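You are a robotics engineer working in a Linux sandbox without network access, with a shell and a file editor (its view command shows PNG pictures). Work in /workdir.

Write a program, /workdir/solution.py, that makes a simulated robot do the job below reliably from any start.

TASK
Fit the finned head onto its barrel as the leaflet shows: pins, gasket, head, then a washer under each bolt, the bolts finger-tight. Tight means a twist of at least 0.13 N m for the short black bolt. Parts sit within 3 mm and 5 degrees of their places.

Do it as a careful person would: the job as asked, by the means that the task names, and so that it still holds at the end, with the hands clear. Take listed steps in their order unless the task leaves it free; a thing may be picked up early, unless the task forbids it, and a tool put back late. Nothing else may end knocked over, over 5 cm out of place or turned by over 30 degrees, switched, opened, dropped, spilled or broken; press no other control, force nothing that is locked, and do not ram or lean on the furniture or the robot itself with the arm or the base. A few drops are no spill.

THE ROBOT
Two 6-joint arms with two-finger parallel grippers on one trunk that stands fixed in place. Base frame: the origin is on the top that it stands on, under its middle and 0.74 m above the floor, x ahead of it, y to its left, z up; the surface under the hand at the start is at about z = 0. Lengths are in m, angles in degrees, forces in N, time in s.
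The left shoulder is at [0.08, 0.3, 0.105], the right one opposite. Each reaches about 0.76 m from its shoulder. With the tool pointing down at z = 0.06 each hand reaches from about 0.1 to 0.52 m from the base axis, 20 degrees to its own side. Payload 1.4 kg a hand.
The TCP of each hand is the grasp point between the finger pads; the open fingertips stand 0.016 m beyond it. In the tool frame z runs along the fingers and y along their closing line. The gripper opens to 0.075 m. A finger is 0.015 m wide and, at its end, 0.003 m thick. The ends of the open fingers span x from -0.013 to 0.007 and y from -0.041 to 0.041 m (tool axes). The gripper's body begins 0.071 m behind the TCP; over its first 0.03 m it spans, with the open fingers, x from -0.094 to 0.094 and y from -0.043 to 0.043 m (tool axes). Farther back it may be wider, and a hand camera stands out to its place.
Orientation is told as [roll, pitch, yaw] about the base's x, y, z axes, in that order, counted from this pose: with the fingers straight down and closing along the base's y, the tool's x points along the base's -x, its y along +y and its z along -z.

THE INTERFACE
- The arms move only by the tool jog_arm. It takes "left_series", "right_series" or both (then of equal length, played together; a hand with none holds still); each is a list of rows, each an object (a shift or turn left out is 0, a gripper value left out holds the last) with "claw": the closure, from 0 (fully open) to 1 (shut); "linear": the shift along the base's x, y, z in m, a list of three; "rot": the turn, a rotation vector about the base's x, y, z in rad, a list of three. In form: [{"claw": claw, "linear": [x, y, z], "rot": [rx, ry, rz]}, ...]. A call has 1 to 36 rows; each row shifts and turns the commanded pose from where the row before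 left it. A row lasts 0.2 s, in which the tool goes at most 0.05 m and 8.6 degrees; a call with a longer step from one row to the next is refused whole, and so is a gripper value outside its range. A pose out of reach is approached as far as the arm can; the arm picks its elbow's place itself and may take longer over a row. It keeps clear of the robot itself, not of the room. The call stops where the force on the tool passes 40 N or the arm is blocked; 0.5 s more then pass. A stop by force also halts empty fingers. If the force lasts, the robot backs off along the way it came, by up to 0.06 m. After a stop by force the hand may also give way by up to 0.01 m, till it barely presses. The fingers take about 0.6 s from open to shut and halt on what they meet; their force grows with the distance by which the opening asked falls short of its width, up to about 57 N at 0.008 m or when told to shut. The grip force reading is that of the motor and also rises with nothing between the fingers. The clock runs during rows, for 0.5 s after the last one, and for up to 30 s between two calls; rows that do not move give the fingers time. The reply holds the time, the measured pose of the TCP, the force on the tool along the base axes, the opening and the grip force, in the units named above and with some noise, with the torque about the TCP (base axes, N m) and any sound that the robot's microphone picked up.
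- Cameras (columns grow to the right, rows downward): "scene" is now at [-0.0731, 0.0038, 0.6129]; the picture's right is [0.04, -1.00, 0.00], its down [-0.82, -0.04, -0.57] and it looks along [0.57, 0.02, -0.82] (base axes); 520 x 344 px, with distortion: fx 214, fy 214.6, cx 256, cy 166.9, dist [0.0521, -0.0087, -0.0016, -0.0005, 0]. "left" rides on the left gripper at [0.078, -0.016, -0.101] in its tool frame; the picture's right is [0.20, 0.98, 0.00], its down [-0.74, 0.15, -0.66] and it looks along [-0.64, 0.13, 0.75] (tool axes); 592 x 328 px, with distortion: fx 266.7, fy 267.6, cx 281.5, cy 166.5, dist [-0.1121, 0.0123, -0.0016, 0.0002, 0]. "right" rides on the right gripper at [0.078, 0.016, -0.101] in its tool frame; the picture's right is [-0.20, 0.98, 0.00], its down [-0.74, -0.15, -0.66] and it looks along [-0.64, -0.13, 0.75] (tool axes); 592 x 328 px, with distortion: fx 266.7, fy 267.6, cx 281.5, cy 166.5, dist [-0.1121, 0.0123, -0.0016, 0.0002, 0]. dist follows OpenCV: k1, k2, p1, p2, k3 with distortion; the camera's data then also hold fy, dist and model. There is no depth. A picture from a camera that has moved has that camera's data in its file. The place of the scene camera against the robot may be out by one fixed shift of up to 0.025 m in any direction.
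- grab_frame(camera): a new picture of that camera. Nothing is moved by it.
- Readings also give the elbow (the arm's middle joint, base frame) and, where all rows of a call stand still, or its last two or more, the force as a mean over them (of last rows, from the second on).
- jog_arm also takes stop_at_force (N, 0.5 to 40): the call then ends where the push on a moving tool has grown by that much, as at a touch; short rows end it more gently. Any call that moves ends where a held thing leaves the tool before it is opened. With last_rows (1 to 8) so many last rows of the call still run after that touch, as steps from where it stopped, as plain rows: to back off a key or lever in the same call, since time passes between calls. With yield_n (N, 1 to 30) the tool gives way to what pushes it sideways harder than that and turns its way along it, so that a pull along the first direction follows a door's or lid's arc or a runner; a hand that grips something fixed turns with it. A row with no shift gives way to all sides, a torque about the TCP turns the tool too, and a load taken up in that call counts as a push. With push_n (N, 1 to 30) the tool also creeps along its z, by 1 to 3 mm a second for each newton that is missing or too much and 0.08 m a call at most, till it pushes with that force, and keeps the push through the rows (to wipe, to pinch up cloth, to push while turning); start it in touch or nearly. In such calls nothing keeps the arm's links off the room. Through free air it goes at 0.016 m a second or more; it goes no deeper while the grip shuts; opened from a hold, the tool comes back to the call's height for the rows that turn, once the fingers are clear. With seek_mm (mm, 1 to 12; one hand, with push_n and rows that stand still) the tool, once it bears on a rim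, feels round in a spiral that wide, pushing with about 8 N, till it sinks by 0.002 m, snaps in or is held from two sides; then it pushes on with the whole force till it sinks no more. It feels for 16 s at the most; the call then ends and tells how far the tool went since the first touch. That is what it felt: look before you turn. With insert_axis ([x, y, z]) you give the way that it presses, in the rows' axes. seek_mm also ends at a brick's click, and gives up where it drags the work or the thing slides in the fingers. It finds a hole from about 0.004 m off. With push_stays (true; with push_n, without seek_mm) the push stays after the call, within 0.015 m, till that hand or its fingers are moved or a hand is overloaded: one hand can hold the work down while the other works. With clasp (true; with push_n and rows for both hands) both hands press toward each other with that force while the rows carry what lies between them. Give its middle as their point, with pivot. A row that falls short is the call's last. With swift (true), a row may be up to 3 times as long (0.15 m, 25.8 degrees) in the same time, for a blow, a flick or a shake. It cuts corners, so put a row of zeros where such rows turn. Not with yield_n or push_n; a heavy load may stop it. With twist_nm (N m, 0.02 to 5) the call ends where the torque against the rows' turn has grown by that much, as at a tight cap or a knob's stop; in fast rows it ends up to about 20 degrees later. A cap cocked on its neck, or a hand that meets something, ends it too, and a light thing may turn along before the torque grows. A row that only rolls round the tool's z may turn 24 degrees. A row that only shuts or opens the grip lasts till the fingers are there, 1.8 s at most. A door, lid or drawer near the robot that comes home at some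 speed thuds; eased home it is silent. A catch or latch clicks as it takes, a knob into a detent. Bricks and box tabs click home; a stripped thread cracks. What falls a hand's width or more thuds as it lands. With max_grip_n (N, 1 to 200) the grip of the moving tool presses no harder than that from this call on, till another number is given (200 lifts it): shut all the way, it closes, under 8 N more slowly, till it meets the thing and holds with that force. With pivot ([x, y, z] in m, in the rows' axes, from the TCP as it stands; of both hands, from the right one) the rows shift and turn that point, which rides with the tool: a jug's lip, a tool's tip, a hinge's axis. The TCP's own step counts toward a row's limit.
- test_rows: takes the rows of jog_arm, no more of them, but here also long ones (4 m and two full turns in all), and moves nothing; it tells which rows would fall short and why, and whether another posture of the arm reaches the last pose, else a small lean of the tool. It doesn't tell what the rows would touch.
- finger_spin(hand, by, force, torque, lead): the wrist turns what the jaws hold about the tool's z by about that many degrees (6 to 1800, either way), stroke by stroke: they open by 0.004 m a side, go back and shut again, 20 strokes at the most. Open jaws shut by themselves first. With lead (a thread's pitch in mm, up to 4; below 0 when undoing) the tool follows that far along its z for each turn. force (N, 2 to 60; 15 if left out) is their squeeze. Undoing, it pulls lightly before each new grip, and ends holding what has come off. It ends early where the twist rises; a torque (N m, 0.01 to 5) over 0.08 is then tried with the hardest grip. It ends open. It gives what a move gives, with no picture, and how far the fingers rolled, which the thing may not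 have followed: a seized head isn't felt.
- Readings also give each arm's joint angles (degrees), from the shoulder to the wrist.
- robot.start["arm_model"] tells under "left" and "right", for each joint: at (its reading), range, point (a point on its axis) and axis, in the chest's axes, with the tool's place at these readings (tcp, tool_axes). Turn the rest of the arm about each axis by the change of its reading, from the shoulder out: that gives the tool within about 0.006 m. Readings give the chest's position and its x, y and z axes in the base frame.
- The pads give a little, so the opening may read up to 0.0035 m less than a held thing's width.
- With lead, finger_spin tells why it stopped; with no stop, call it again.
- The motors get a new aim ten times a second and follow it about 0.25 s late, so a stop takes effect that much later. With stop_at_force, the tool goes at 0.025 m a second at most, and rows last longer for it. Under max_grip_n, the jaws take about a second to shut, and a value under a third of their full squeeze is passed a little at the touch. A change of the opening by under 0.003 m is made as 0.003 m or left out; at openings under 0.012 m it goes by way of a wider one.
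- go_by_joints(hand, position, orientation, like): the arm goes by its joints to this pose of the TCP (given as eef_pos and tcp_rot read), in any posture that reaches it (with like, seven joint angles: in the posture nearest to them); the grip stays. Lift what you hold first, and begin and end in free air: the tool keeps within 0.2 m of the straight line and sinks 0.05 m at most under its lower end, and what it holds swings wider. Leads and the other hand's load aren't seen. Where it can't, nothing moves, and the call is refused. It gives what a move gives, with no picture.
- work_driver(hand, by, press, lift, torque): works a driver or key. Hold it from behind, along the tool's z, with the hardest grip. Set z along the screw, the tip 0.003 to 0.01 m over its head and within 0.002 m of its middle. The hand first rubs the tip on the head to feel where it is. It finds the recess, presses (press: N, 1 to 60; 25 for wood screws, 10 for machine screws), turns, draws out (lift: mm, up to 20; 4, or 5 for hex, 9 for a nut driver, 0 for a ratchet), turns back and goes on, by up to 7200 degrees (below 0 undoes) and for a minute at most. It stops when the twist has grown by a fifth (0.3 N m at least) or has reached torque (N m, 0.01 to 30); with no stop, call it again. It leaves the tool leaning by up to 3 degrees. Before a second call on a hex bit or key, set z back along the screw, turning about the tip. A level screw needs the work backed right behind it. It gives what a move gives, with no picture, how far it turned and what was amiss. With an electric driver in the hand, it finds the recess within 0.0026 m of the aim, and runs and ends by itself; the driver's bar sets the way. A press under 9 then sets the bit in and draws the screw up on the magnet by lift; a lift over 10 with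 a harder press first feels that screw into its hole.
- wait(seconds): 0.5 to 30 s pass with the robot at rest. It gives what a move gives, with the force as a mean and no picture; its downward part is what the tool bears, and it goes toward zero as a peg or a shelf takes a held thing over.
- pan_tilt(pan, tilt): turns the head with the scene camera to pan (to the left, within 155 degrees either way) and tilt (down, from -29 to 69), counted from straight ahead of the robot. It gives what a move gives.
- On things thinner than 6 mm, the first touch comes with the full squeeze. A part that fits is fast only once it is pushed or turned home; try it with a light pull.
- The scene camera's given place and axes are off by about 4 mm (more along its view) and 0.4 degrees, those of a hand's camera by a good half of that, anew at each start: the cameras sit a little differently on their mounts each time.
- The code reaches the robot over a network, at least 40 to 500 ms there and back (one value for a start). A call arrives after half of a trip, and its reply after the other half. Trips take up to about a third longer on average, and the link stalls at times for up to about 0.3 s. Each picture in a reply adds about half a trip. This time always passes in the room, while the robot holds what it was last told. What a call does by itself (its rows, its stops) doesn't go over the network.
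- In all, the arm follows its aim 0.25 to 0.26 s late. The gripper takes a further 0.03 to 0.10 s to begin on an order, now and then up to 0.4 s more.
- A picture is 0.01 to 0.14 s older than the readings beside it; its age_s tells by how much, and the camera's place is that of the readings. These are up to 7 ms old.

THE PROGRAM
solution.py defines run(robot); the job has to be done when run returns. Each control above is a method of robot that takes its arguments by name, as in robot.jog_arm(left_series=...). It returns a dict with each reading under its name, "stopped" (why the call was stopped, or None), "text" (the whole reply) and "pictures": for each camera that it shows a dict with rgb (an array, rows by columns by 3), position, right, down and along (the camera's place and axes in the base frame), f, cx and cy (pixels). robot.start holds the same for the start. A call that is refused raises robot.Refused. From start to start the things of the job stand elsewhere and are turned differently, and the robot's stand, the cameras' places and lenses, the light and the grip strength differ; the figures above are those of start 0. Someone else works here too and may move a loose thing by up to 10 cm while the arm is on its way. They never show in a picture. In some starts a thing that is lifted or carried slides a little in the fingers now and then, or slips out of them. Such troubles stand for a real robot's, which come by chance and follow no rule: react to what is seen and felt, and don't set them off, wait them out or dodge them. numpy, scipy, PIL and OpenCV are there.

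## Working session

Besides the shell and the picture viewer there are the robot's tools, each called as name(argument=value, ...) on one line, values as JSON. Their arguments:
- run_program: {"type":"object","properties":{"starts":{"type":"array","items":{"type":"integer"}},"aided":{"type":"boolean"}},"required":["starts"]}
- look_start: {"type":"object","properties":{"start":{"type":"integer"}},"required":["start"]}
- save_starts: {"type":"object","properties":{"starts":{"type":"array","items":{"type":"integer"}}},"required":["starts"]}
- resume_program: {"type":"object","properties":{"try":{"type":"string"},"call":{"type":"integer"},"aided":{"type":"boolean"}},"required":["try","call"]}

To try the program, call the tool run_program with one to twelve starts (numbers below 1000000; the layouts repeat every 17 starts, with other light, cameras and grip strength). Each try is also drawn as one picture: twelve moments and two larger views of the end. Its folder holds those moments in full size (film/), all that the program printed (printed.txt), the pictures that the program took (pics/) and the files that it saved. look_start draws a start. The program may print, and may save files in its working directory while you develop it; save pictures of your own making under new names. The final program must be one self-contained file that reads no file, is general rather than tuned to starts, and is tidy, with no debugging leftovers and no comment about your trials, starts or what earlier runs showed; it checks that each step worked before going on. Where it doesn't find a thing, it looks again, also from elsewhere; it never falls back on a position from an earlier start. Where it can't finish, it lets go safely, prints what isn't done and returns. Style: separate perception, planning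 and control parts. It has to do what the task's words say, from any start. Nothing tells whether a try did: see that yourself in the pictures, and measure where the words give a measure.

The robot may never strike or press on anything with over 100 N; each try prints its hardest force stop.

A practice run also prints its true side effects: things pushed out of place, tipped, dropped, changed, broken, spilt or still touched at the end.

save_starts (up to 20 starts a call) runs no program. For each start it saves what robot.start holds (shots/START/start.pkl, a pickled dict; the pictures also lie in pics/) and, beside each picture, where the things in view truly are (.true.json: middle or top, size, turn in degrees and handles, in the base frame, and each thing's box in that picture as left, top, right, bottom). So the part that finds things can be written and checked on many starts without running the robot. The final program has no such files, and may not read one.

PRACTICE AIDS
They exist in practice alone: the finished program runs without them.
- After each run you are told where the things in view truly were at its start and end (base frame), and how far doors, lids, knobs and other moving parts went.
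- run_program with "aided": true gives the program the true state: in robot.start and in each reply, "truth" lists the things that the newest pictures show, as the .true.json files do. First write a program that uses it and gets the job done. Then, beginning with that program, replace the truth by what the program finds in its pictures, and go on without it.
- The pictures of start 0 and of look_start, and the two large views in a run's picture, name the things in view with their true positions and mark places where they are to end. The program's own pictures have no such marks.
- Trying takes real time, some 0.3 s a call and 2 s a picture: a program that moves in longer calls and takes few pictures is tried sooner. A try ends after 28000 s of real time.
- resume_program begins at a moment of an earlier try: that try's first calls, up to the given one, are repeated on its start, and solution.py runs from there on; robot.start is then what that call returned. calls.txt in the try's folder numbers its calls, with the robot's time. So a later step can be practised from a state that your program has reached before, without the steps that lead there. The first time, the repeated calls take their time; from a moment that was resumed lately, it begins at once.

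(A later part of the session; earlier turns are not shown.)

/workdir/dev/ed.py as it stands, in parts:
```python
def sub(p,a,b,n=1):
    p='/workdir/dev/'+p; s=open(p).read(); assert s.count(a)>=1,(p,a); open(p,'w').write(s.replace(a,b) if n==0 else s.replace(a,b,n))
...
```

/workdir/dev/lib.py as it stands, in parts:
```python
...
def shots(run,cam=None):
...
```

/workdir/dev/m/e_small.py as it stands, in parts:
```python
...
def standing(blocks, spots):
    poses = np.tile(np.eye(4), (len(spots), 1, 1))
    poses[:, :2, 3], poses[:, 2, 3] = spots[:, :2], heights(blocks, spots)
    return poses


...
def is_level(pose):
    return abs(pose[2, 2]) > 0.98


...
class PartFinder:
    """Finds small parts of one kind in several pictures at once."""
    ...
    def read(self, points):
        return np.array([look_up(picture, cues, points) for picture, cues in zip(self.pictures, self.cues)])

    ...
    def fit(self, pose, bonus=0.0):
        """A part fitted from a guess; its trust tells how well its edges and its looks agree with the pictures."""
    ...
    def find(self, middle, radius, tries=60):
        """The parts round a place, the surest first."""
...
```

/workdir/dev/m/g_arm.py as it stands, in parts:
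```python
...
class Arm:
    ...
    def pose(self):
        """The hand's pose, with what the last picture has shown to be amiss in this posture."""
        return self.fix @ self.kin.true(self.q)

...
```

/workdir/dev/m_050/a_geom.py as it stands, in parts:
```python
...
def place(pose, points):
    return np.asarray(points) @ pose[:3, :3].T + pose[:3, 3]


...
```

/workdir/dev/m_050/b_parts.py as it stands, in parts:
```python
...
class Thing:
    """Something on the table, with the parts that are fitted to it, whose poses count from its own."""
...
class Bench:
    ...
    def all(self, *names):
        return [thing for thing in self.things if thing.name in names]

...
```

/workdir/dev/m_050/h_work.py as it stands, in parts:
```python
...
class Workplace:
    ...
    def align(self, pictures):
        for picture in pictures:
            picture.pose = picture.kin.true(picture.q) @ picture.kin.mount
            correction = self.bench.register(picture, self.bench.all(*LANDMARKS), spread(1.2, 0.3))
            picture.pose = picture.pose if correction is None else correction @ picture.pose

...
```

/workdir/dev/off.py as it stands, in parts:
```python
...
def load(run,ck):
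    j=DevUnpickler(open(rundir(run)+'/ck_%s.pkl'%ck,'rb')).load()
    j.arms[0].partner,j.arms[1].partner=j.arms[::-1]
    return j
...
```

```bash
cd /workdir/dev; cat m/e_small.py; cat t3.py; cat t1.py
```

```text
# ---------------------------------------------------------------- perception: finding the small parts

def column(low, high, count, y=0.0):
    return np.linspace((0, y, low), (0, y, high), count)


# Points inside a part, and points just beside it, in its own frame. A part that lies has its x down.
CORES = {"pin": np.vstack([column(0.001, 0.023, 5), ring(0.001, 0.0035, 6), ring(0.023, 0.0035, 6)]),
         "washer": ring(0.003, 0.0083, 8),
         "bolt": np.vstack([column(0.004, 0.054, 8), column(0.048, 0.054, 2, 0.0055), column(0.048, 0.054, 2, -0.0055)])}
HALOS = {"pin": np.vstack([column(0.002, 0.022, 2, y) for y in (-0.013, 0.013)]),
         "washer": np.vstack([ring(0.003, 0.016, 6), ring(0.004, 0.001, 2)]),
         "bolt": np.vstack([column(0.004, 0.036, 4, y) for y in (-0.0085, 0.0085)] + [column(-0.006, 0.064, 2)])}
# A rod's silhouette: places along it and beside it, and for its ends how far their rims bulge.
PROFILES = {"pin": np.array([(s, r, 0) for s in (4, 10, 15, 21) for r in (-5, 5)] + [(0, 0, -5), (24, 0, 5)] * 2) * MM,
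            "bolt": np.array([(s, r, 0) for s in (4, 13, 24, 36) for r in (-4.7, 4.7)] + [(0, 0, -4), (58, 0, 8)] * 2
                             + [(s, r, 0) for s in (49, 55) for r in (-8.5, 8.5)] + [(45, -8, -6), (45, 8, -6)]) * MM}
# Along a part that lies: places, the radius at each, and where its weight acts.
KEELS = {"pin": (np.linspace(0.003, 0.021, 4), np.full(4, 0.005), 0.012),
         "bolt": (np.r_[np.linspace(0.002, 0.041, 8), 0.0457, 0.055], np.r_[np.full(8, 0.0047), 0.0103, 0.0083], 0.036)}
SURE = 0.62     # the trust from which on a part counts as found
RACK_HOLES = {"pin": ("gasket board", [(0.07, -0.025), (0.07, 0.02)]),
              "bolt": ("bolt board", [(x, 0.075) for x in (-0.075, -0.025, 0.025, 0.075)])}


def cue(picture, name):
    """How much each pixel looks like a part: brass by its colour, black by its darkness, steel by its glint."""
    rgb = picture.smooth + 8
    r, g, b = np.moveaxis(rgb, -1, 0)
    if name == "washer":
        return np.clip((np.log(r / b) - 0.33) / 0.25, 0, 1) * np.clip((g / r - 0.52) / 0.1, 0, 1)
    if name == "bolt":
        light = np.log(rgb.max(2))
        return np.clip((np.percentile(light[~picture.hidden], 65) - light - 0.3) / 0.4, 0, 1) * (g < 1.2 * r)
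    light = np.log(rgb.min(2))
    near, far = (np.sort([np.roll(light, step, (0, 1)) for step in np.rint(ring(0, radius, 16)[:, :2]).astype(int)], 0)
                 for radius in (4, 11))
    glint = light - np.minimum(near[-1] + 0.02, far[-2] + 0.12)
    return cv2.GaussianBlur(cv2.dilate(np.clip(glint / 0.08, 0, 1), np.ones((3, 3))), (0, 0), 1.2)


def heights(blocks, points):
    """The height of the top of whatever is at these places."""
    tops = np.zeros(points.shape[:-1])
    for block in blocks:
        inside = (np.abs(place(block.inverse, points * (1, 1, 0) + block.pose[2, 3] * Z))[..., :2] < block.half[:2]).all(-1)
        tops = np.maximum(tops, inside * (block.pose[2, 3] + block.half[2]))
    return tops


def standing(blocks, spots):
    poses = np.tile(np.eye(4), (len(spots), 1, 1))
    poses[:, :2, 3], poses[:, 2, 3] = spots[:, :2], heights(blocks, spots)
    return poses


def lying(name, blocks, spots, yaws):
    """Poses in which a rod rests with its weight over these spots and its axis along these yaws."""
    places, radii, middle = KEELS[name]
    ways = np.c_[np.cos(yaws * DEG), np.sin(yaws * DEG), 0 * yaws]
    floor = heights(blocks, spots[:, None] + ways[:, None] * (places - middle)[:, None]) + radii
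    pitches = np.arange(-24, 24.1, 1.5) * DEG
    rests = (floor[:, None] - np.sin(pitches)[:, None] * (places - middle)).max(2)
    pitch = pitches[rests.argmin(1)][:, None]
    axes, across = ways * np.cos(pitch) + Z * np.sin(pitch), np.cross(Z, ways)
    poses = np.tile(np.eye(4), (len(spots), 1, 1))
    poses[:, :3] = np.stack([np.cross(across, axes), across, axes,
                             np.c_[spots[:, :2], rests.min(1)] - axes * middle], -1)
    return poses


def leaning(blocks, spots):
    """Poses in which a washer leans on something or stands on its edge, with its middle over these spots."""
    poses = []
    for tilt, yaw in itertools.product((25, 45, 65, 88), range(0, 360, 24)):
        pose = turn(2, yaw) @ turn(1, tilt) @ shift(0, 0, -WASHER_THICKNESS / 2)
        foot = place(pose, BODIES["washer"][0][4] * X)
        poses.append(shift(*-foot) @ pose + standing(blocks, spots + foot) - np.eye(4))
    return np.concatenate(poses)


def lies(pose):
    return abs(pose[2, 2]) < 0.7


def is_level(pose):
    return abs(pose[2, 2]) > 0.98


def overlap(part, other):
    """Whether a part would be in another one, or right on top of it."""
    core = place(part.pose, CORES[part.name])
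    return min(block.distance(np.vstack([core, core - 0.003 * Z])).min() for block in other.blocks()) < 0.001


def leeway_of(name, pose):
    """How far a part may be from a guess that has it rest on something."""
    if name == "washer":
        return spread((4, 4, 0.25), (1, 1, 0.01)) if is_level(pose) else spread(2.5, (8, 8, 0.01))
    return spread((1, 4, 4), (8, 2, 0.01)) if lies(pose) else spread((4, 4, 1), (1, 1, 0.01))


class PartFinder:
    """Finds small parts of one kind in several pictures at once."""
    MASKED_ABOVE = {"pin": 0.03, "washer": 0.021, "bolt": 0.0085}
    RACK_BONUS = {"pin": 0.0, "washer": 0.0, "bolt": 0.3}

    def __init__(self, name, pictures, bench, on_stack=False):
        self.name, self.pictures, self.bench = name, pictures, bench
        self.ground = [block for thing in bench.all(*LANDMARKS) for block in thing.blocks()]
        self.solids = [block for block in bench.blocks(bench.all(name)) if block.corners()[:, 2].max() > 0.0085]
        masked = [c for c in (block.corners() for block in self.solids)
                  if c[:, 2].max() > self.MASKED_ABOVE[name] and not on_stack]
        self.cues = [np.where(p.hidden | p.cover(masked, 1), np.nan, cue(p, name)).astype(np.float32) for p in pictures]

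    def read(self, points):
        return np.array([look_up(picture, cues, points) for picture, cues in zip(self.pictures, self.cues)])

    def edge_votes(self, poses):
        """How well the pictures' edges run along the silhouettes of rods at these poses."""
        origins, axes, votes = poses[:, None, :3, 3], poses[:, None, :3, 2], []
        places, sides, bulges = PROFILES[self.name].T[..., None]
        for picture, cues in zip(self.pictures, self.cues):
            view = unit(picture.pose[:3, 3] - origins)
            across = unit(np.cross(axes, view))
            along = np.cross(view, across)
            points = origins + axes * places + across * sides + along * bulges * np.abs((axes * view).sum(2, keepdims=True))
            du, dv = np.moveaxis(picture.pixels(origins + along * MM) - picture.pixels(origins), -1, 0)
            bins = (np.rint(np.arctan2(dv, du) * 8 / np.pi).astype(int) + 4 * (bulges[:, 0] == 0)) % 8
            votes.append(look_up(picture, edge_directions(picture) + 0 * cues, points, bins))
        return agreed(np.array(votes)).mean(1)

    def merit(self, poses):
        """How much more the insides of parts at these poses look like a part than their surroundings."""
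        core, halo = (np.einsum("nij,mj->nmi", poses[:, :3, :3], p) + poses[:, None, :3, 3]
                      for p in (CORES[self.name], HALOS[self.name]))
        inside = self.read(core)
        if self.name == "pin":
            top = core[..., 2] > core[..., 2].max(1, keepdims=True) - 0.004
            inside = np.fmax.reduce(np.where(top, inside, np.nan), axis=2, keepdims=True)
        return agreed(inside).mean(1) - 0.7 * agreed(self.read(halo)).mean(1)

    def guesses(self, middle, radius):
        steps = np.arange(-radius, radius, 0.003 if radius > 0.03 else 0.002)
        spots = box_corners(middle[0] + steps, middle[1] + steps, [0])
        spots = spots[within_reach(spots) | (radius < 0.03)]
        spots[:, 2] = heights(self.ground, spots)
        ups = {"pin": (0.009, PIN_LENGTH), "washer": (0.003, 0.012), "bolt": (0.007, 0.014)}[self.name]
        cues = np.max([agreed(self.read(spots + Z * up)) for up in ups], 0)
        spots = spots[np.argsort(-cues)[:np.clip((cues > 0.1).sum(), 400, 2500)]]
        if self.name == "washer":
            rims = (spots[:, None] + ring(0, 0.0083, 6)).reshape(-1, 3)
            fine, coarse = (np.unique(np.rint(points * (1, 1, 0) / step), axis=0) * step
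                            for points, step in ((rims, 0.002), (rims[:2400], 0.004)))
            return np.concatenate([standing(self.ground, fine), leaning(self.ground, coarse)])
        yaws = np.arange(0, 360, 10.0) if self.name == "bolt" else np.arange(0, 180, 20.0)
        poses = lying(self.name, self.ground, np.repeat(spots, len(yaws), 0), np.tile(yaws, len(spots)))
        return np.concatenate([poses, standing(self.ground, spots)])

    def in_rack(self):
        board, holes = RACK_HOLES.get(self.name, (None, []))
        return [shift(*place(self.bench[board].pose, (x, y, BOARD_Z))) for x, y in holes]

    def shape(self, pose):
        blocks = [block for block in self.solids if block.distance(pose[:3, 3]) < 0.2]

        def outline(eye):
            edges = SHAPES[self.name](eye)
            shown = in_sight(place(pose, eye), place(pose, edges[:, :3]), blocks)
            return edges[shown] if shown.any() else edges[:1]
        return outline

    def fit(self, pose, bonus=0.0):
        """A part fitted from a guess; its trust tells how well its edges and its looks agree with the pictures."""
        point = Thing(self.name, pose).middle
        pictures = [p for p in self.pictures if norm(point - p.pose[:3, 3]) < 0.4 and p.shows(p.pixels(point))]
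        fit = track(pictures or self.pictures, pose, self.shape(pose), leeway_of(self.name, pose), (4, 3, 2, 2))
        part = Thing(self.name, fit.pose)
        part.trust = fit.support + 0.4 * self.merit(fit.pose[None])[0] + bonus
        if self.name == "washer" and not is_level(fit.pose):
            is_sunk = min(block.distance(place(fit.pose, CORES["washer"])).min() for block in self.ground) < 0
            part.trust -= 0.37 if is_sunk else 0.12
        return part

    def confirm(self, pose):
        """The part at a pose or, if one shows much better there, just beside it; None if none shows."""
        untold = np.isnan(self.read(place(pose, CORES[self.name]))).mean()
        first = self.fit(pose, self.RACK_BONUS[self.name] * untold)
        for part in self.find(first.middle, 0.009, 5):
            is_alike = abs(part.pose[:3, 2] @ pose[:3, 2]) > 0.94 and overlap(part, Thing(self.name, pose))
            if is_alike and part.trust > max(first.trust + 0.15, SURE):
                return part
        say('   confirm %.2f' % first.trust, (first.pose - pose)[:3, 3] * 1e3, dev_miss(first))  # DEV
        return first if first.trust > 0.24 + 0.09 * len(self.pictures) else None

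    def find(self, middle, radius, tries=60):
        """The parts round a place, the surest first."""
        poses = self.guesses(middle, radius)
        merits = self.merit(poses)
        parts = [self.fit(pose, self.RACK_BONUS[self.name]) for pose in self.in_rack()
                 if norm((pose[:3, 3] - middle)[:2]) < 1.4 * radius]
        if self.name in PROFILES:
            likely = np.argsort(-merits)[:20000]
            poses, merits = poses[likely], 0.4 * merits[likely] + self.edge_votes(poses[likely])
        middles = poses[:, :3, 3] + poses[:, :3, 2] * BODIES[self.name][-1][3] / 2
        for _ in range(tries):
            best = merits.argmax()
            parts.append(self.fit(poses[best]))
            apart = norm((middles - middles[best])[:, :2], axis=1)
            alike = poses[:, :3, 2] @ poses[best, :3, 2] > 0.92
            merits -= (apart < 0.005) * alike + 0.04 * (apart < 0.02)
        found = []
        for part in sorted(parts, key=lambda part: -part.trust):
            if not any(overlap(part, other) for other in found):
                found.append(part)
        return found
exec(open('off.py').read())
import os
for d in sorted(glob.glob('../runs/050_start*')+glob.glob('../runs/047_start*')):
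    r=os.path.basename(d); n0=[int(l.split()[-1]) for l in open(d+'/out.txt') if 'CHECKPOINT s0' in l][0]
    j=load(r,'s0'); S=[p for p in shots(r,'right') if 12<p.n<n0]
    for p in S: p.kin=j.arms[1].kin
    j.align(S); W=j.bench.all('washer'); j.bench.things=[t for t in j.bench.things if t.name not in('washer','bolt')]
    t=time.time(); F=PartFinder('washer',S,j.bench).find(j.bench['bolt board'].pose[:3,3],.26)
    print(r[9:],'%.1fs'%(time.time()-t),' '.join('%.2f/%d/%.1f'%(f.trust,angle_between(f.pose[:3,2],Z),min(norm(f.middle-w.middle) for w in W)*1e3) for f in F[:6]),flush=True)
exec(open('off.py').read())
A=[p for p in shots('050_start116') if p.cam!='scene']
ims=[]
for ns in ((405,407,409,411),(452,454,456,458),(460,462,464,466),(550,552,554,556),(381,383,385,387)):
    S=[p for p in A if p.n in ns]; B=bench_at(S[-1]); B.things=[t for t in B.things if t.name!='washer']
    for p in S:
        c=B.register(p,B.all(*LANDMARKS),spread(1.2,.3)); p.pose=p.pose if c is None else c@p.pose
    t=time.time(); F=PartFinder('washer',S,B).find(np.array([.38,.25,0]),.2)
    print(ns,'%.1fs'%(time.time()-t),[('%.2f'%f.trust,(f.middle*1e3).round(1).tolist(),round(angle_between(f.pose[:3,2],Z))) for f in F[:3]])
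    ims+=[crop(p,F[0].middle,(30,25),4,[outl(p,F[0].pose,SHAPES['washer'])]) for p in S]
save('a.png',grid(ims,4))
```

```bash
cd /workdir/dev; python3 - <<'E'
from ed import *
sub('m/e_small.py','''        part = Thing(self.name, fit.pose)
        part.trust = fit.support''','''        if self.name == "washer" and is_level(fit.pose) and not is_level(pose):
            return self.fit(standing(self.ground, fit.pose[None, :3, 3])[0])
        part = Thing(self.name, fit.pose)
        part.trust = fit.support''',1)
E
./build.sh x11.py; OMP_NUM_THREADS=1 timeout 560 python3 t3.py
```

```text
      register 5 86 score 0.66 [0.37 0.12 0.01 0.02 0.06 0.05]
85 2.2s 1.23/0/0.0 1.18/0/0.0 1.17/0/0.0 1.12/0/0.0 0.73/0/8.5 0.35/45/65.6
86 2.2s 1.20/0/0.0 1.17/0/0.0 1.14/0/0.0 1.12/0/0.0 0.62/0/8.7 0.32/89/88.5
87 1.8s 1.16/0/0.0 1.16/0/0.0 1.14/0/0.0 1.10/0/0.0 0.70/0/9.1 0.35/88/287.8
88 1.9s 1.18/0/0.0 1.13/0/0.0 1.13/0/0.0 1.12/0/0.0 0.24/0/22.7 0.10/43/19.4
89 2.0s 1.17/0/0.0 1.15/0/0.0 1.13/0/0.0 1.13/0/0.0 0.64/0/9.6 0.28/57/25.3
90 2.1s 1.17/0/0.0 1.15/0/0.0 1.11/0/0.0 1.07/0/0.0 0.34/48/66.7 0.30/62/106.5
91 1.9s 1.17/0/0.0 1.16/0/0.0 1.13/0/0.0 1.12/0/0.0 0.60/0/9.2 0.53/0/9.7
92 2.4s 1.21/0/0.3 1.21/0/0.4 1.17/0/0.4 1.14/0/0.4 0.39/82/250.0 0.28/63/239.3
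94 2.7s 1.22/0/0.1 1.20/0/0.1 1.19/0/0.2 1.18/0/0.1 0.69/0/9.6 0.59/0/9.5
95 2.4s 1.20/0/0.4 1.17/0/0.4 1.16/0/0.4 1.14/0/0.4 0.30/0/313.5 0.30/88/277.1
96 2.3s 1.14/0/0.0 1.13/0/0.0 1.12/0/0.0 1.10/0/0.0 0.62/0/9.3 0.60/0/9.8
99 1.9s 1.18/0/0.0 1.17/0/0.0 1.13/0/0.0 1.11/0/0.0 0.22/59/51.1 -0.02/25/276.6
105 1.8s 1.17/0/0.0 1.17/0/0.0 1.14/0/0.0 1.13/0/0.0 0.74/0/9.1 0.24/0/21.7
112 2.3s 1.18/0/0.4 1.15/0/0.3 1.14/0/0.3 1.10/0/0.3 0.66/0/8.7 0.23/48/22.3
114 2.1s 1.15/0/0.0 1.15/0/0.0 1.15/0/0.0 1.12/0/0.0 0.60/0/8.8 0.56/0/8.6
115 2.0s 1.19/0/0.0 1.19/0/0.0 1.17/0/0.0 1.03/0/0.0 0.73/0/8.5 0.71/0/9.2
116 2.4s 1.19/0/0.3 1.15/0/0.2 1.15/0/0.3 1.13/0/0.2 0.61/0/9.8 0.54/0/10.5
117 2.5s 1.22/0/0.1 1.18/0/0.1 1.14/0/0.1 1.12/0/0.1 0.39/85/79.6 0.27/44/120.6
118 2.0s 1.19/0/0.0 1.15/0/0.0 1.11/0/0.2 1.09/0/0.0 0.25/0/21.4 0.21/0/23.7
119 2.1s 1.20/0/0.0 1.15/0/0.0 1.14/0/0.0 1.13/0/0.0 0.81/0/8.9 0.37/65/107.1
120 2.8s 1.22/0/0.1 1.22/0/0.1 1.18/0/0.1 1.17/0/0.1 0.52/0/10.5 0.32/89/89.3
121 2.0s 1.17/0/0.0 1.16/0/0.1 1.14/0/0.0 1.14/0/0.0 0.72/0/9.2 0.51/0/9.2
123 2.1s 1.16/0/0.0 1.15/0/0.0 1.13/0/0.0 1.13/0/0.0 0.61/0/9.0 0.59/0/9.3
124 2.4s 1.20/0/0.1 1.17/0/0.1 1.13/0/0.1 1.12/0/0.1 0.26/0/25.7 0.21/90/22.4
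```

```bash
cd /workdir/dev; cat > t4.py <<'E'
exec(open('off.py').read())
import os
for r in ('050_start119','050_start115','047_start85'):
    d='../runs/'+r; n0=[int(l.split()[-1]) for l in open(d+'/out.txt') if 'CHECKPOINT s0' in l][0]
    j=load(r,'s0'); S=[p for p in shots(r,'right') if 12<p.n<n0]
    for p in S: p.kin=j.arms[1].kin
    j.align(S); W=j.bench.all('washer'); j.bench.things=[t for t in j.bench.things if t.name not in('washer','bolt')]
    F=PartFinder('washer',S,j.bench).find(j.bench['bolt board'].pose[:3,3],.26)
    for f in F[:6]: print(r,'%.2f'%f.trust,(place(np.linalg.inv(j.bench['bolt board'].pose),f.pose[:3,3])*1e3).round(1), (f.pose[:3,3]*1e3).round(1))
E
OMP_NUM_THREADS=1 python3 t4.py; sed -n 1,200p m/b_parts.py
```

```text
050_start119 1.20 [56.2  4.9 15.9] [ 377.6 -245.9   15.8]
050_start119 1.15 [ 56.2 -55.3  15.9] [ 317.4 -245.9   15.8]
050_start119 1.14 [106.3 -55.2  15.9] [ 317.5 -296.    15.8]
050_start119 1.13 [106.1   4.9  15.9] [ 377.6 -295.8   15.8]
050_start119 0.81 [109.1   7.5   8. ] [ 380.2 -298.7    7.9]
050_start119 0.37 [-31.7 -89.6  71. ] [ 283.1 -158.    70.9]
050_start115 1.19 [ 56.4 -55.3  15.8] [ 309.  -301.7   15.7]
050_start115 1.19 [106.4   4.9  15.8] [ 368.9 -352.1   15.7]
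050_start115 1.17 [56.2  4.8 15.8] [ 369.2 -301.9   15.7]
050_start115 1.03 [106.5 -55.3  16. ] [ 308.7 -351.9   15.9]
050_start115 0.73 [108.8   7.5   8. ] [ 371.6 -354.6    7.9]
050_start115 0.71 [109.7 -51.9   8. ] [ 312.1 -355.     7.9]
      register 5 86 score 0.66 [0.37 0.12 0.01 0.02 0.06 0.05]
047_start85 1.23 [56.2  5.  15.7] [ 378.2 -245.1   15.6]
047_start85 1.18 [ 56.1 -55.3  15.9] [ 317.8 -245.1   15.8]
047_start85 1.17 [106.2   5.1  15.7] [ 378.3 -295.1   15.6]
047_start85 1.12 [106.3 -55.2  15.9] [ 318.  -295.3   15.7]
047_start85 0.73 [109.1   7.4   8.1] [ 380.7 -298.     8. ]
047_start85 0.35 [  3.  -75.1  48.1] [ 298. -192.   48.]


# ---------------------------------------------------------------- perception: the parts

# The barrel's and the gasket's frames lie in their top faces, all others at the thing's bottom
# (a bolt's at its tip). The fronts point along -y.
BOARD_Z, DECK_Z, GASKET_Z = 0.008, 0.090, 0.024
GASKET_THICKNESS, BOSS_HEIGHT, WASHER_THICKNESS = 0.002, 0.032, 0.004
PIN_LENGTH, PIN_DEPTH, SHANK_LENGTH, FLANGE_TOP, BOLT_LENGTH = 0.024, 0.012, 0.045, 0.0463, 0.058
BOLT_HOLES = np.array([(0.038, 0.034), (-0.038, 0.034), (-0.038, -0.034), (0.038, -0.034)])
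PIN_HOLES = np.array([(0.043, -0.008), (-0.043, -0.008)])
LEAFLET_FOOT, LEAFLET_TOP = np.array([0.2105, -0.0925, 0.013]), np.array([0.2105, 0.054, 0.265])

# Boxes are (x, y, low, high, half x, half y), cylinders (x, y, low, high, radius).
BODIES = {
    "barrel": [(0, 0, -0.09, 0, 0.058, 0.054), (0, 0, -0.09, -0.076, 0.085, 0.072)],
    "gasket": [(0, 0, -0.002, 0, 0.056, 0.052), (0, -0.063, -0.002, 0, 0.014, 0.011)],
    "head": [(0, 0, 0, BOSS_HEIGHT, 0.056, 0.052), (0, 0, 0, 0.0522, 0.014), (0, 0, 0, 0.0555, 0.0093)],
    "gasket board": [(0, 0, 0, 0.008, 0.105, 0.105), (0.07, -0.0025, 0.008, 0.0182, 0.014, 0.045),
                     (-0.0045, 0.01, 0.008, 0.022, 0.005, 0.06), (-0.0665, 0.01, 0.008, 0.022, 0.005, 0.06)],
    "bolt board": [(0, 0, 0, 0.008, 0.135, 0.105), (0, 0.075, 0.008, 0.038, 0.1, 0.014),
                   (0.0555, -0.021, 0.008, 0.016, 0.004, 0.06), (0.1055, -0.021, 0.008, 0.016, 0.004, 0.06)],
    "pin": [(0, 0, 0, PIN_LENGTH, 0.005)],
    "washer": [(0, 0, 0, WASHER_THICKNESS, 0.0115)],
    "bolt": [(0, 0, 0.0012, SHANK_LENGTH, 0.00473), (0, 0, SHANK_LENGTH, FLANGE_TOP, 0.01035),
             (0, 0, FLANGE_TOP, BOLT_LENGTH, 0.0088)]}


def plate_outline(bolt_hole, pin_hole, bore, shade):
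    return np.vstack([arc(x, y, 0, bolt_hole, 16, shade) for x, y in BOLT_HOLES]
                     + [arc(x, y, 0, pin_hole, 16, shade) for x, y in PIN_HOLES]
                     + [arc(0, 0, 0, bore, 40), rounded_box(0.056, 0.052, 0.012, 0)])


def head_top():
    fins = [segment((k * 0.0102 + s * 0.0015, -s * half, 0.03), (k * 0.0102 + s * 0.0015, s * half, 0.03), count, 1)
            for k in range(-5, 6) for s in (1, -1) for half, count in [(0.05, 10) if abs(k) < 3 else (0.018, 4)]]
    bosses = [arc(x, y, BOSS_HEIGHT, radius, count, shade) for x, y in BOLT_HOLES
              for radius, count, shade in ((0.0135, 26, 0), (0.0056, 16, -1))]
    return np.vstack(fins + bosses + [arc(0, 0, 0.0522, 0.014, 24), arc(0, 0, 0.0555, 0.0093, 20)])


DECK_OUTLINE = plate_outline(0.0052, 0.00506, 0.026, -1)
GASKET_OUTLINE = plate_outline(0.0056, 0.00525, 0.02675, 0)
HEAD_OUTLINE = head_top()


def head_outline(eye):
    return unhidden(HEAD_OUTLINE, eye, BODIES["head"][1:] + [(x, y, 0, BOSS_HEIGHT, 0.0135) for x, y in BOLT_HOLES])


def board_outline(name, eye):
    board, rack = BODIES[name][:2]
    return np.vstack([box_edges(*board, eye, 120), box_edges(*rack, eye, 70, -1)])


def leaflet_outline(eye):
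    corners = np.array([LEAFLET_FOOT, LEAFLET_TOP, LEAFLET_TOP * (-1, 1, 1), LEAFLET_FOOT * (-1, 1, 1)])
    return np.vstack([segment(a, b, 30, 1) for a, b in zip(corners, np.roll(corners, -1, 0))])


def pin_outline(eye):
    rings = [arc(0, 0, z, radius, 14) for z, radius in ((0, 0.0038), (0.0011, 0.005), (0.0229, 0.005), (0.024, 0.0038))]
    outline = unhidden(np.vstack(rings + [flanks(0, 0, 0.0011, 0.0229, 0.005, eye, 12)]), eye, [(0, 0, 0.0011, 0.0229, 0.005)])
    streak = flanks(*unit(eye[:2]) * 0.0048, 0.0011, 0.0229, 0.0014, eye, 12, 1)
    return np.vstack([outline, streak]) if abs(unit(eye)[2]) < 0.45 else outline


def washer_outline(eye):
    top, bottom = (WASHER_THICKNESS, 0.0005) if eye[2] > 0 else (0, WASHER_THICKNESS - 0.0005)
    rings = [arc(0, 0, top, 0.0115, 30), arc(0, 0, top, 0.0052, 20), arc(0, 0, bottom, 0.0114, 30)]
    return unhidden(np.vstack(rings), eye, [(0, 0, *sorted((top, bottom)), 0.0114)])


def bolt_outline(eye):
    shank, flange, hexagon = BODIES["bolt"]
    edges = [flanks(*shank, eye, 20, -1), flanks(*flange, eye, 1, -1), arc(0, 0, shank[2], shank[4], 14),
             arc(0, 0, flange[2], flange[4], 24), arc(0, 0, flange[3], flange[4], 24), arc(0, 0, BOLT_LENGTH, hexagon[4], 14)]
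    return unhidden(np.vstack(edges), eye, BODIES["bolt"])


SHAPES = {"barrel": lambda eye: DECK_OUTLINE, "gasket": lambda eye: GASKET_OUTLINE, "head": head_outline,
          "gasket board": lambda eye: board_outline("gasket board", eye),
          "bolt board": lambda eye: board_outline("bolt board", eye), "leaflet": leaflet_outline,
          "pin": pin_outline, "washer": washer_outline, "bolt": bolt_outline}

# One finger, in the tool's frame with its pad at y = 0: its outline and its two convex pieces.
FINGER_EDGE = np.array([(-50.5, 2.16, -36.0), (-6.29, -0.46, 13.13), (5.32, 0.14, 15.27), (6.22, 2.62, 15.24),
                        (6.4, 7.43, -12.55), (6.51, 22.36, -48.46), (3.28, 26.32, -52.48)]) * MM
FINGER_HULLS = [np.array([(6.5, 0, 15.5), (6.5, 2.7, 15.5), (-6.5, 0, 13.5), (-6.5, 2.7, 13.5), (7, 7.5, -12),
                          (7, 0, -12), (-29, 0, -12), (-25, 7, -12)]) * MM,
                np.array([(7, 7.5, -12), (7, 0, -12), (-29, 0, -12), (-25, 7, -12), (7, 25, -54), (7, 26, -66),
                          (7, 0, -71), (-64, 0, -52), (-55, 24, -52), (-64, 0, -71), (-55, 24, -71)]) * MM]


def both_fingers(points, width):
    return [(points + Y * width / 2) * (1, side, 1) for side in (1, -1)]


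def finger_outline(width):
    return np.vstack([segment(a, b, count, shade) for corners, shade in zip(both_fingers(FINGER_EDGE, width), (1, -1))
                      for a, b, count in zip(corners, corners[1:], (16, 4, 2, 10, 16, 3))])


def hand_hulls(width):
    """The convex pieces of a hand that its own camera sees, in the tool's frame."""
    rail = np.array(list(itertools.product((-0.05, 0.008), np.linspace(-0.055, 0.055, 5), (-0.061, -0.075))))
    return [piece for hull in FINGER_HULLS for piece in both_fingers(hull, width)] + [rail]


class Block:
    """A solid: a box, or a cylinder about its z axis. An arm has to keep a margin from it."""
    margin = 0.0

    def __init__(self, pose, half, is_round=False):
        self.pose, self.inverse, self.half, self.is_round = pose, inv(pose), np.array(half, float), is_round

    @classmethod
    def on(cls, base, x, y, low, high, half_x, half_y=None):
        return cls(base @ shift(x, y, (low + high) / 2), (half_x, half_y or half_x, (high - low) / 2), half_y is None)

    @classmethod
    def rod(cls, a, b, radius):
        pose = twist(np.r_[(a + b) / 2, aligning(Z + 1e-9 * X, b - a)])
        return cls(pose, (radius, radius, norm(b - a) / 2 + 0.8 * radius), True)

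    def corners(self):
        return place(self.pose, box_corners(*[(-h, h) for h in self.half]))

    def distance(self, points):
        local = np.abs(place(self.inverse, points))
        if self.is_round:
            local[..., 0], local[..., 1] = np.hypot(local[..., 0], local[..., 1]), 0
        beyond = local - self.half
        return norm(np.maximum(beyond, 0), axis=-1) + np.minimum(beyond.max(-1), 0)

    def hides(self, eye, points):
        half = np.maximum(self.half - 0.0008, 0.0004)
        start = place(self.inverse, points)
        ray = place(self.inverse, eye) - start + 1e-12
        a, b = (-half - start) / ray, (half - start) / ray
        return np.maximum(np.minimum(a, b).max(-1), 0) < np.minimum(np.maximum(a, b).min(-1), 1)


def in_sight(eye, points, blocks):
    return ~np.any([np.zeros(np.shape(points)[:-1], bool)] + [block.hides(eye, points) for block in blocks], 0)


def view_of(lens, camera, points, blocks):
    """Which points a camera like that of a picture would show from a pose."""
    return lens.shows(lens.project(place(inv(camera), points))) & in_sight(camera[:3, 3], points, blocks)


class Thing:
    """Something on the table, with the parts that are fitted to it, whose poses count from its own."""

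    def __init__(self, name, pose):
        self.name, self.pose, self.fitted = name, pose, []
        self.first_pose, self.leeway = pose, np.array([0.03, 0.03, 0.0003, 0.2])
        self.front_evidence = self.trust = 0.0

    @property
    def middle(self):
        return place(self.pose, Z * BODIES[self.name][-1][3] / 2)

    def blocks(self, base=np.eye(4)):
        pose = base @ self.pose
        if self.name == "leaflet":
            rise = LEAFLET_TOP - LEAFLET_FOOT
            page = shift(0, *(LEAFLET_FOOT + rise / 2)[1:]) @ twist(np.r_[0, 0, 0, aligning(Z, rise)])
            return [Block(pose @ page @ shift(0, 0.04, -0.006), (LEAFLET_TOP[0] + 0.003, 0.043, norm(rise) / 2 + 0.009))]
        return ([Block.on(pose, *body) for body in BODIES[self.name]]
                + [block for part in self.fitted for block in part.blocks(pose)])

    def outline(self, eye):
        """The edges of the thing, or of the uppermost plate on it, that the small parts on it leave to be seen."""
        plates = [Thing(self.name, np.eye(4))] + [part for part in self.fitted if part.name in ("gasket", "head")]
        top = plates[-1]
        outline = carried(top.pose, SHAPES[top.name](place(inv(top.pose), eye)))
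        return unhidden(outline, eye, [(*part.pose[:2, 3], low + part.pose[2, 3] - 0.001, high + part.pose[2, 3], radius)
                                       for part in self.fitted if part not in plates
                                       for _, _, low, high, radius in BODIES[part.name]])


class Bench:
    """All that is known to be on the table."""

    def __init__(self):
        self.things, self.disproved = [], []

    def __getitem__(self, name):
        return self.all(name)[0]

    def all(self, *names):
        return [thing for thing in self.things if thing.name in names]

    def known(self, name):
        """The parts of a kind whose places are known, be they loose or fitted."""
        barrel = self["barrel"]
        return self.all(name) + [Thing(name, barrel.pose @ part.pose) for part in barrel.fitted if part.name == name]
```

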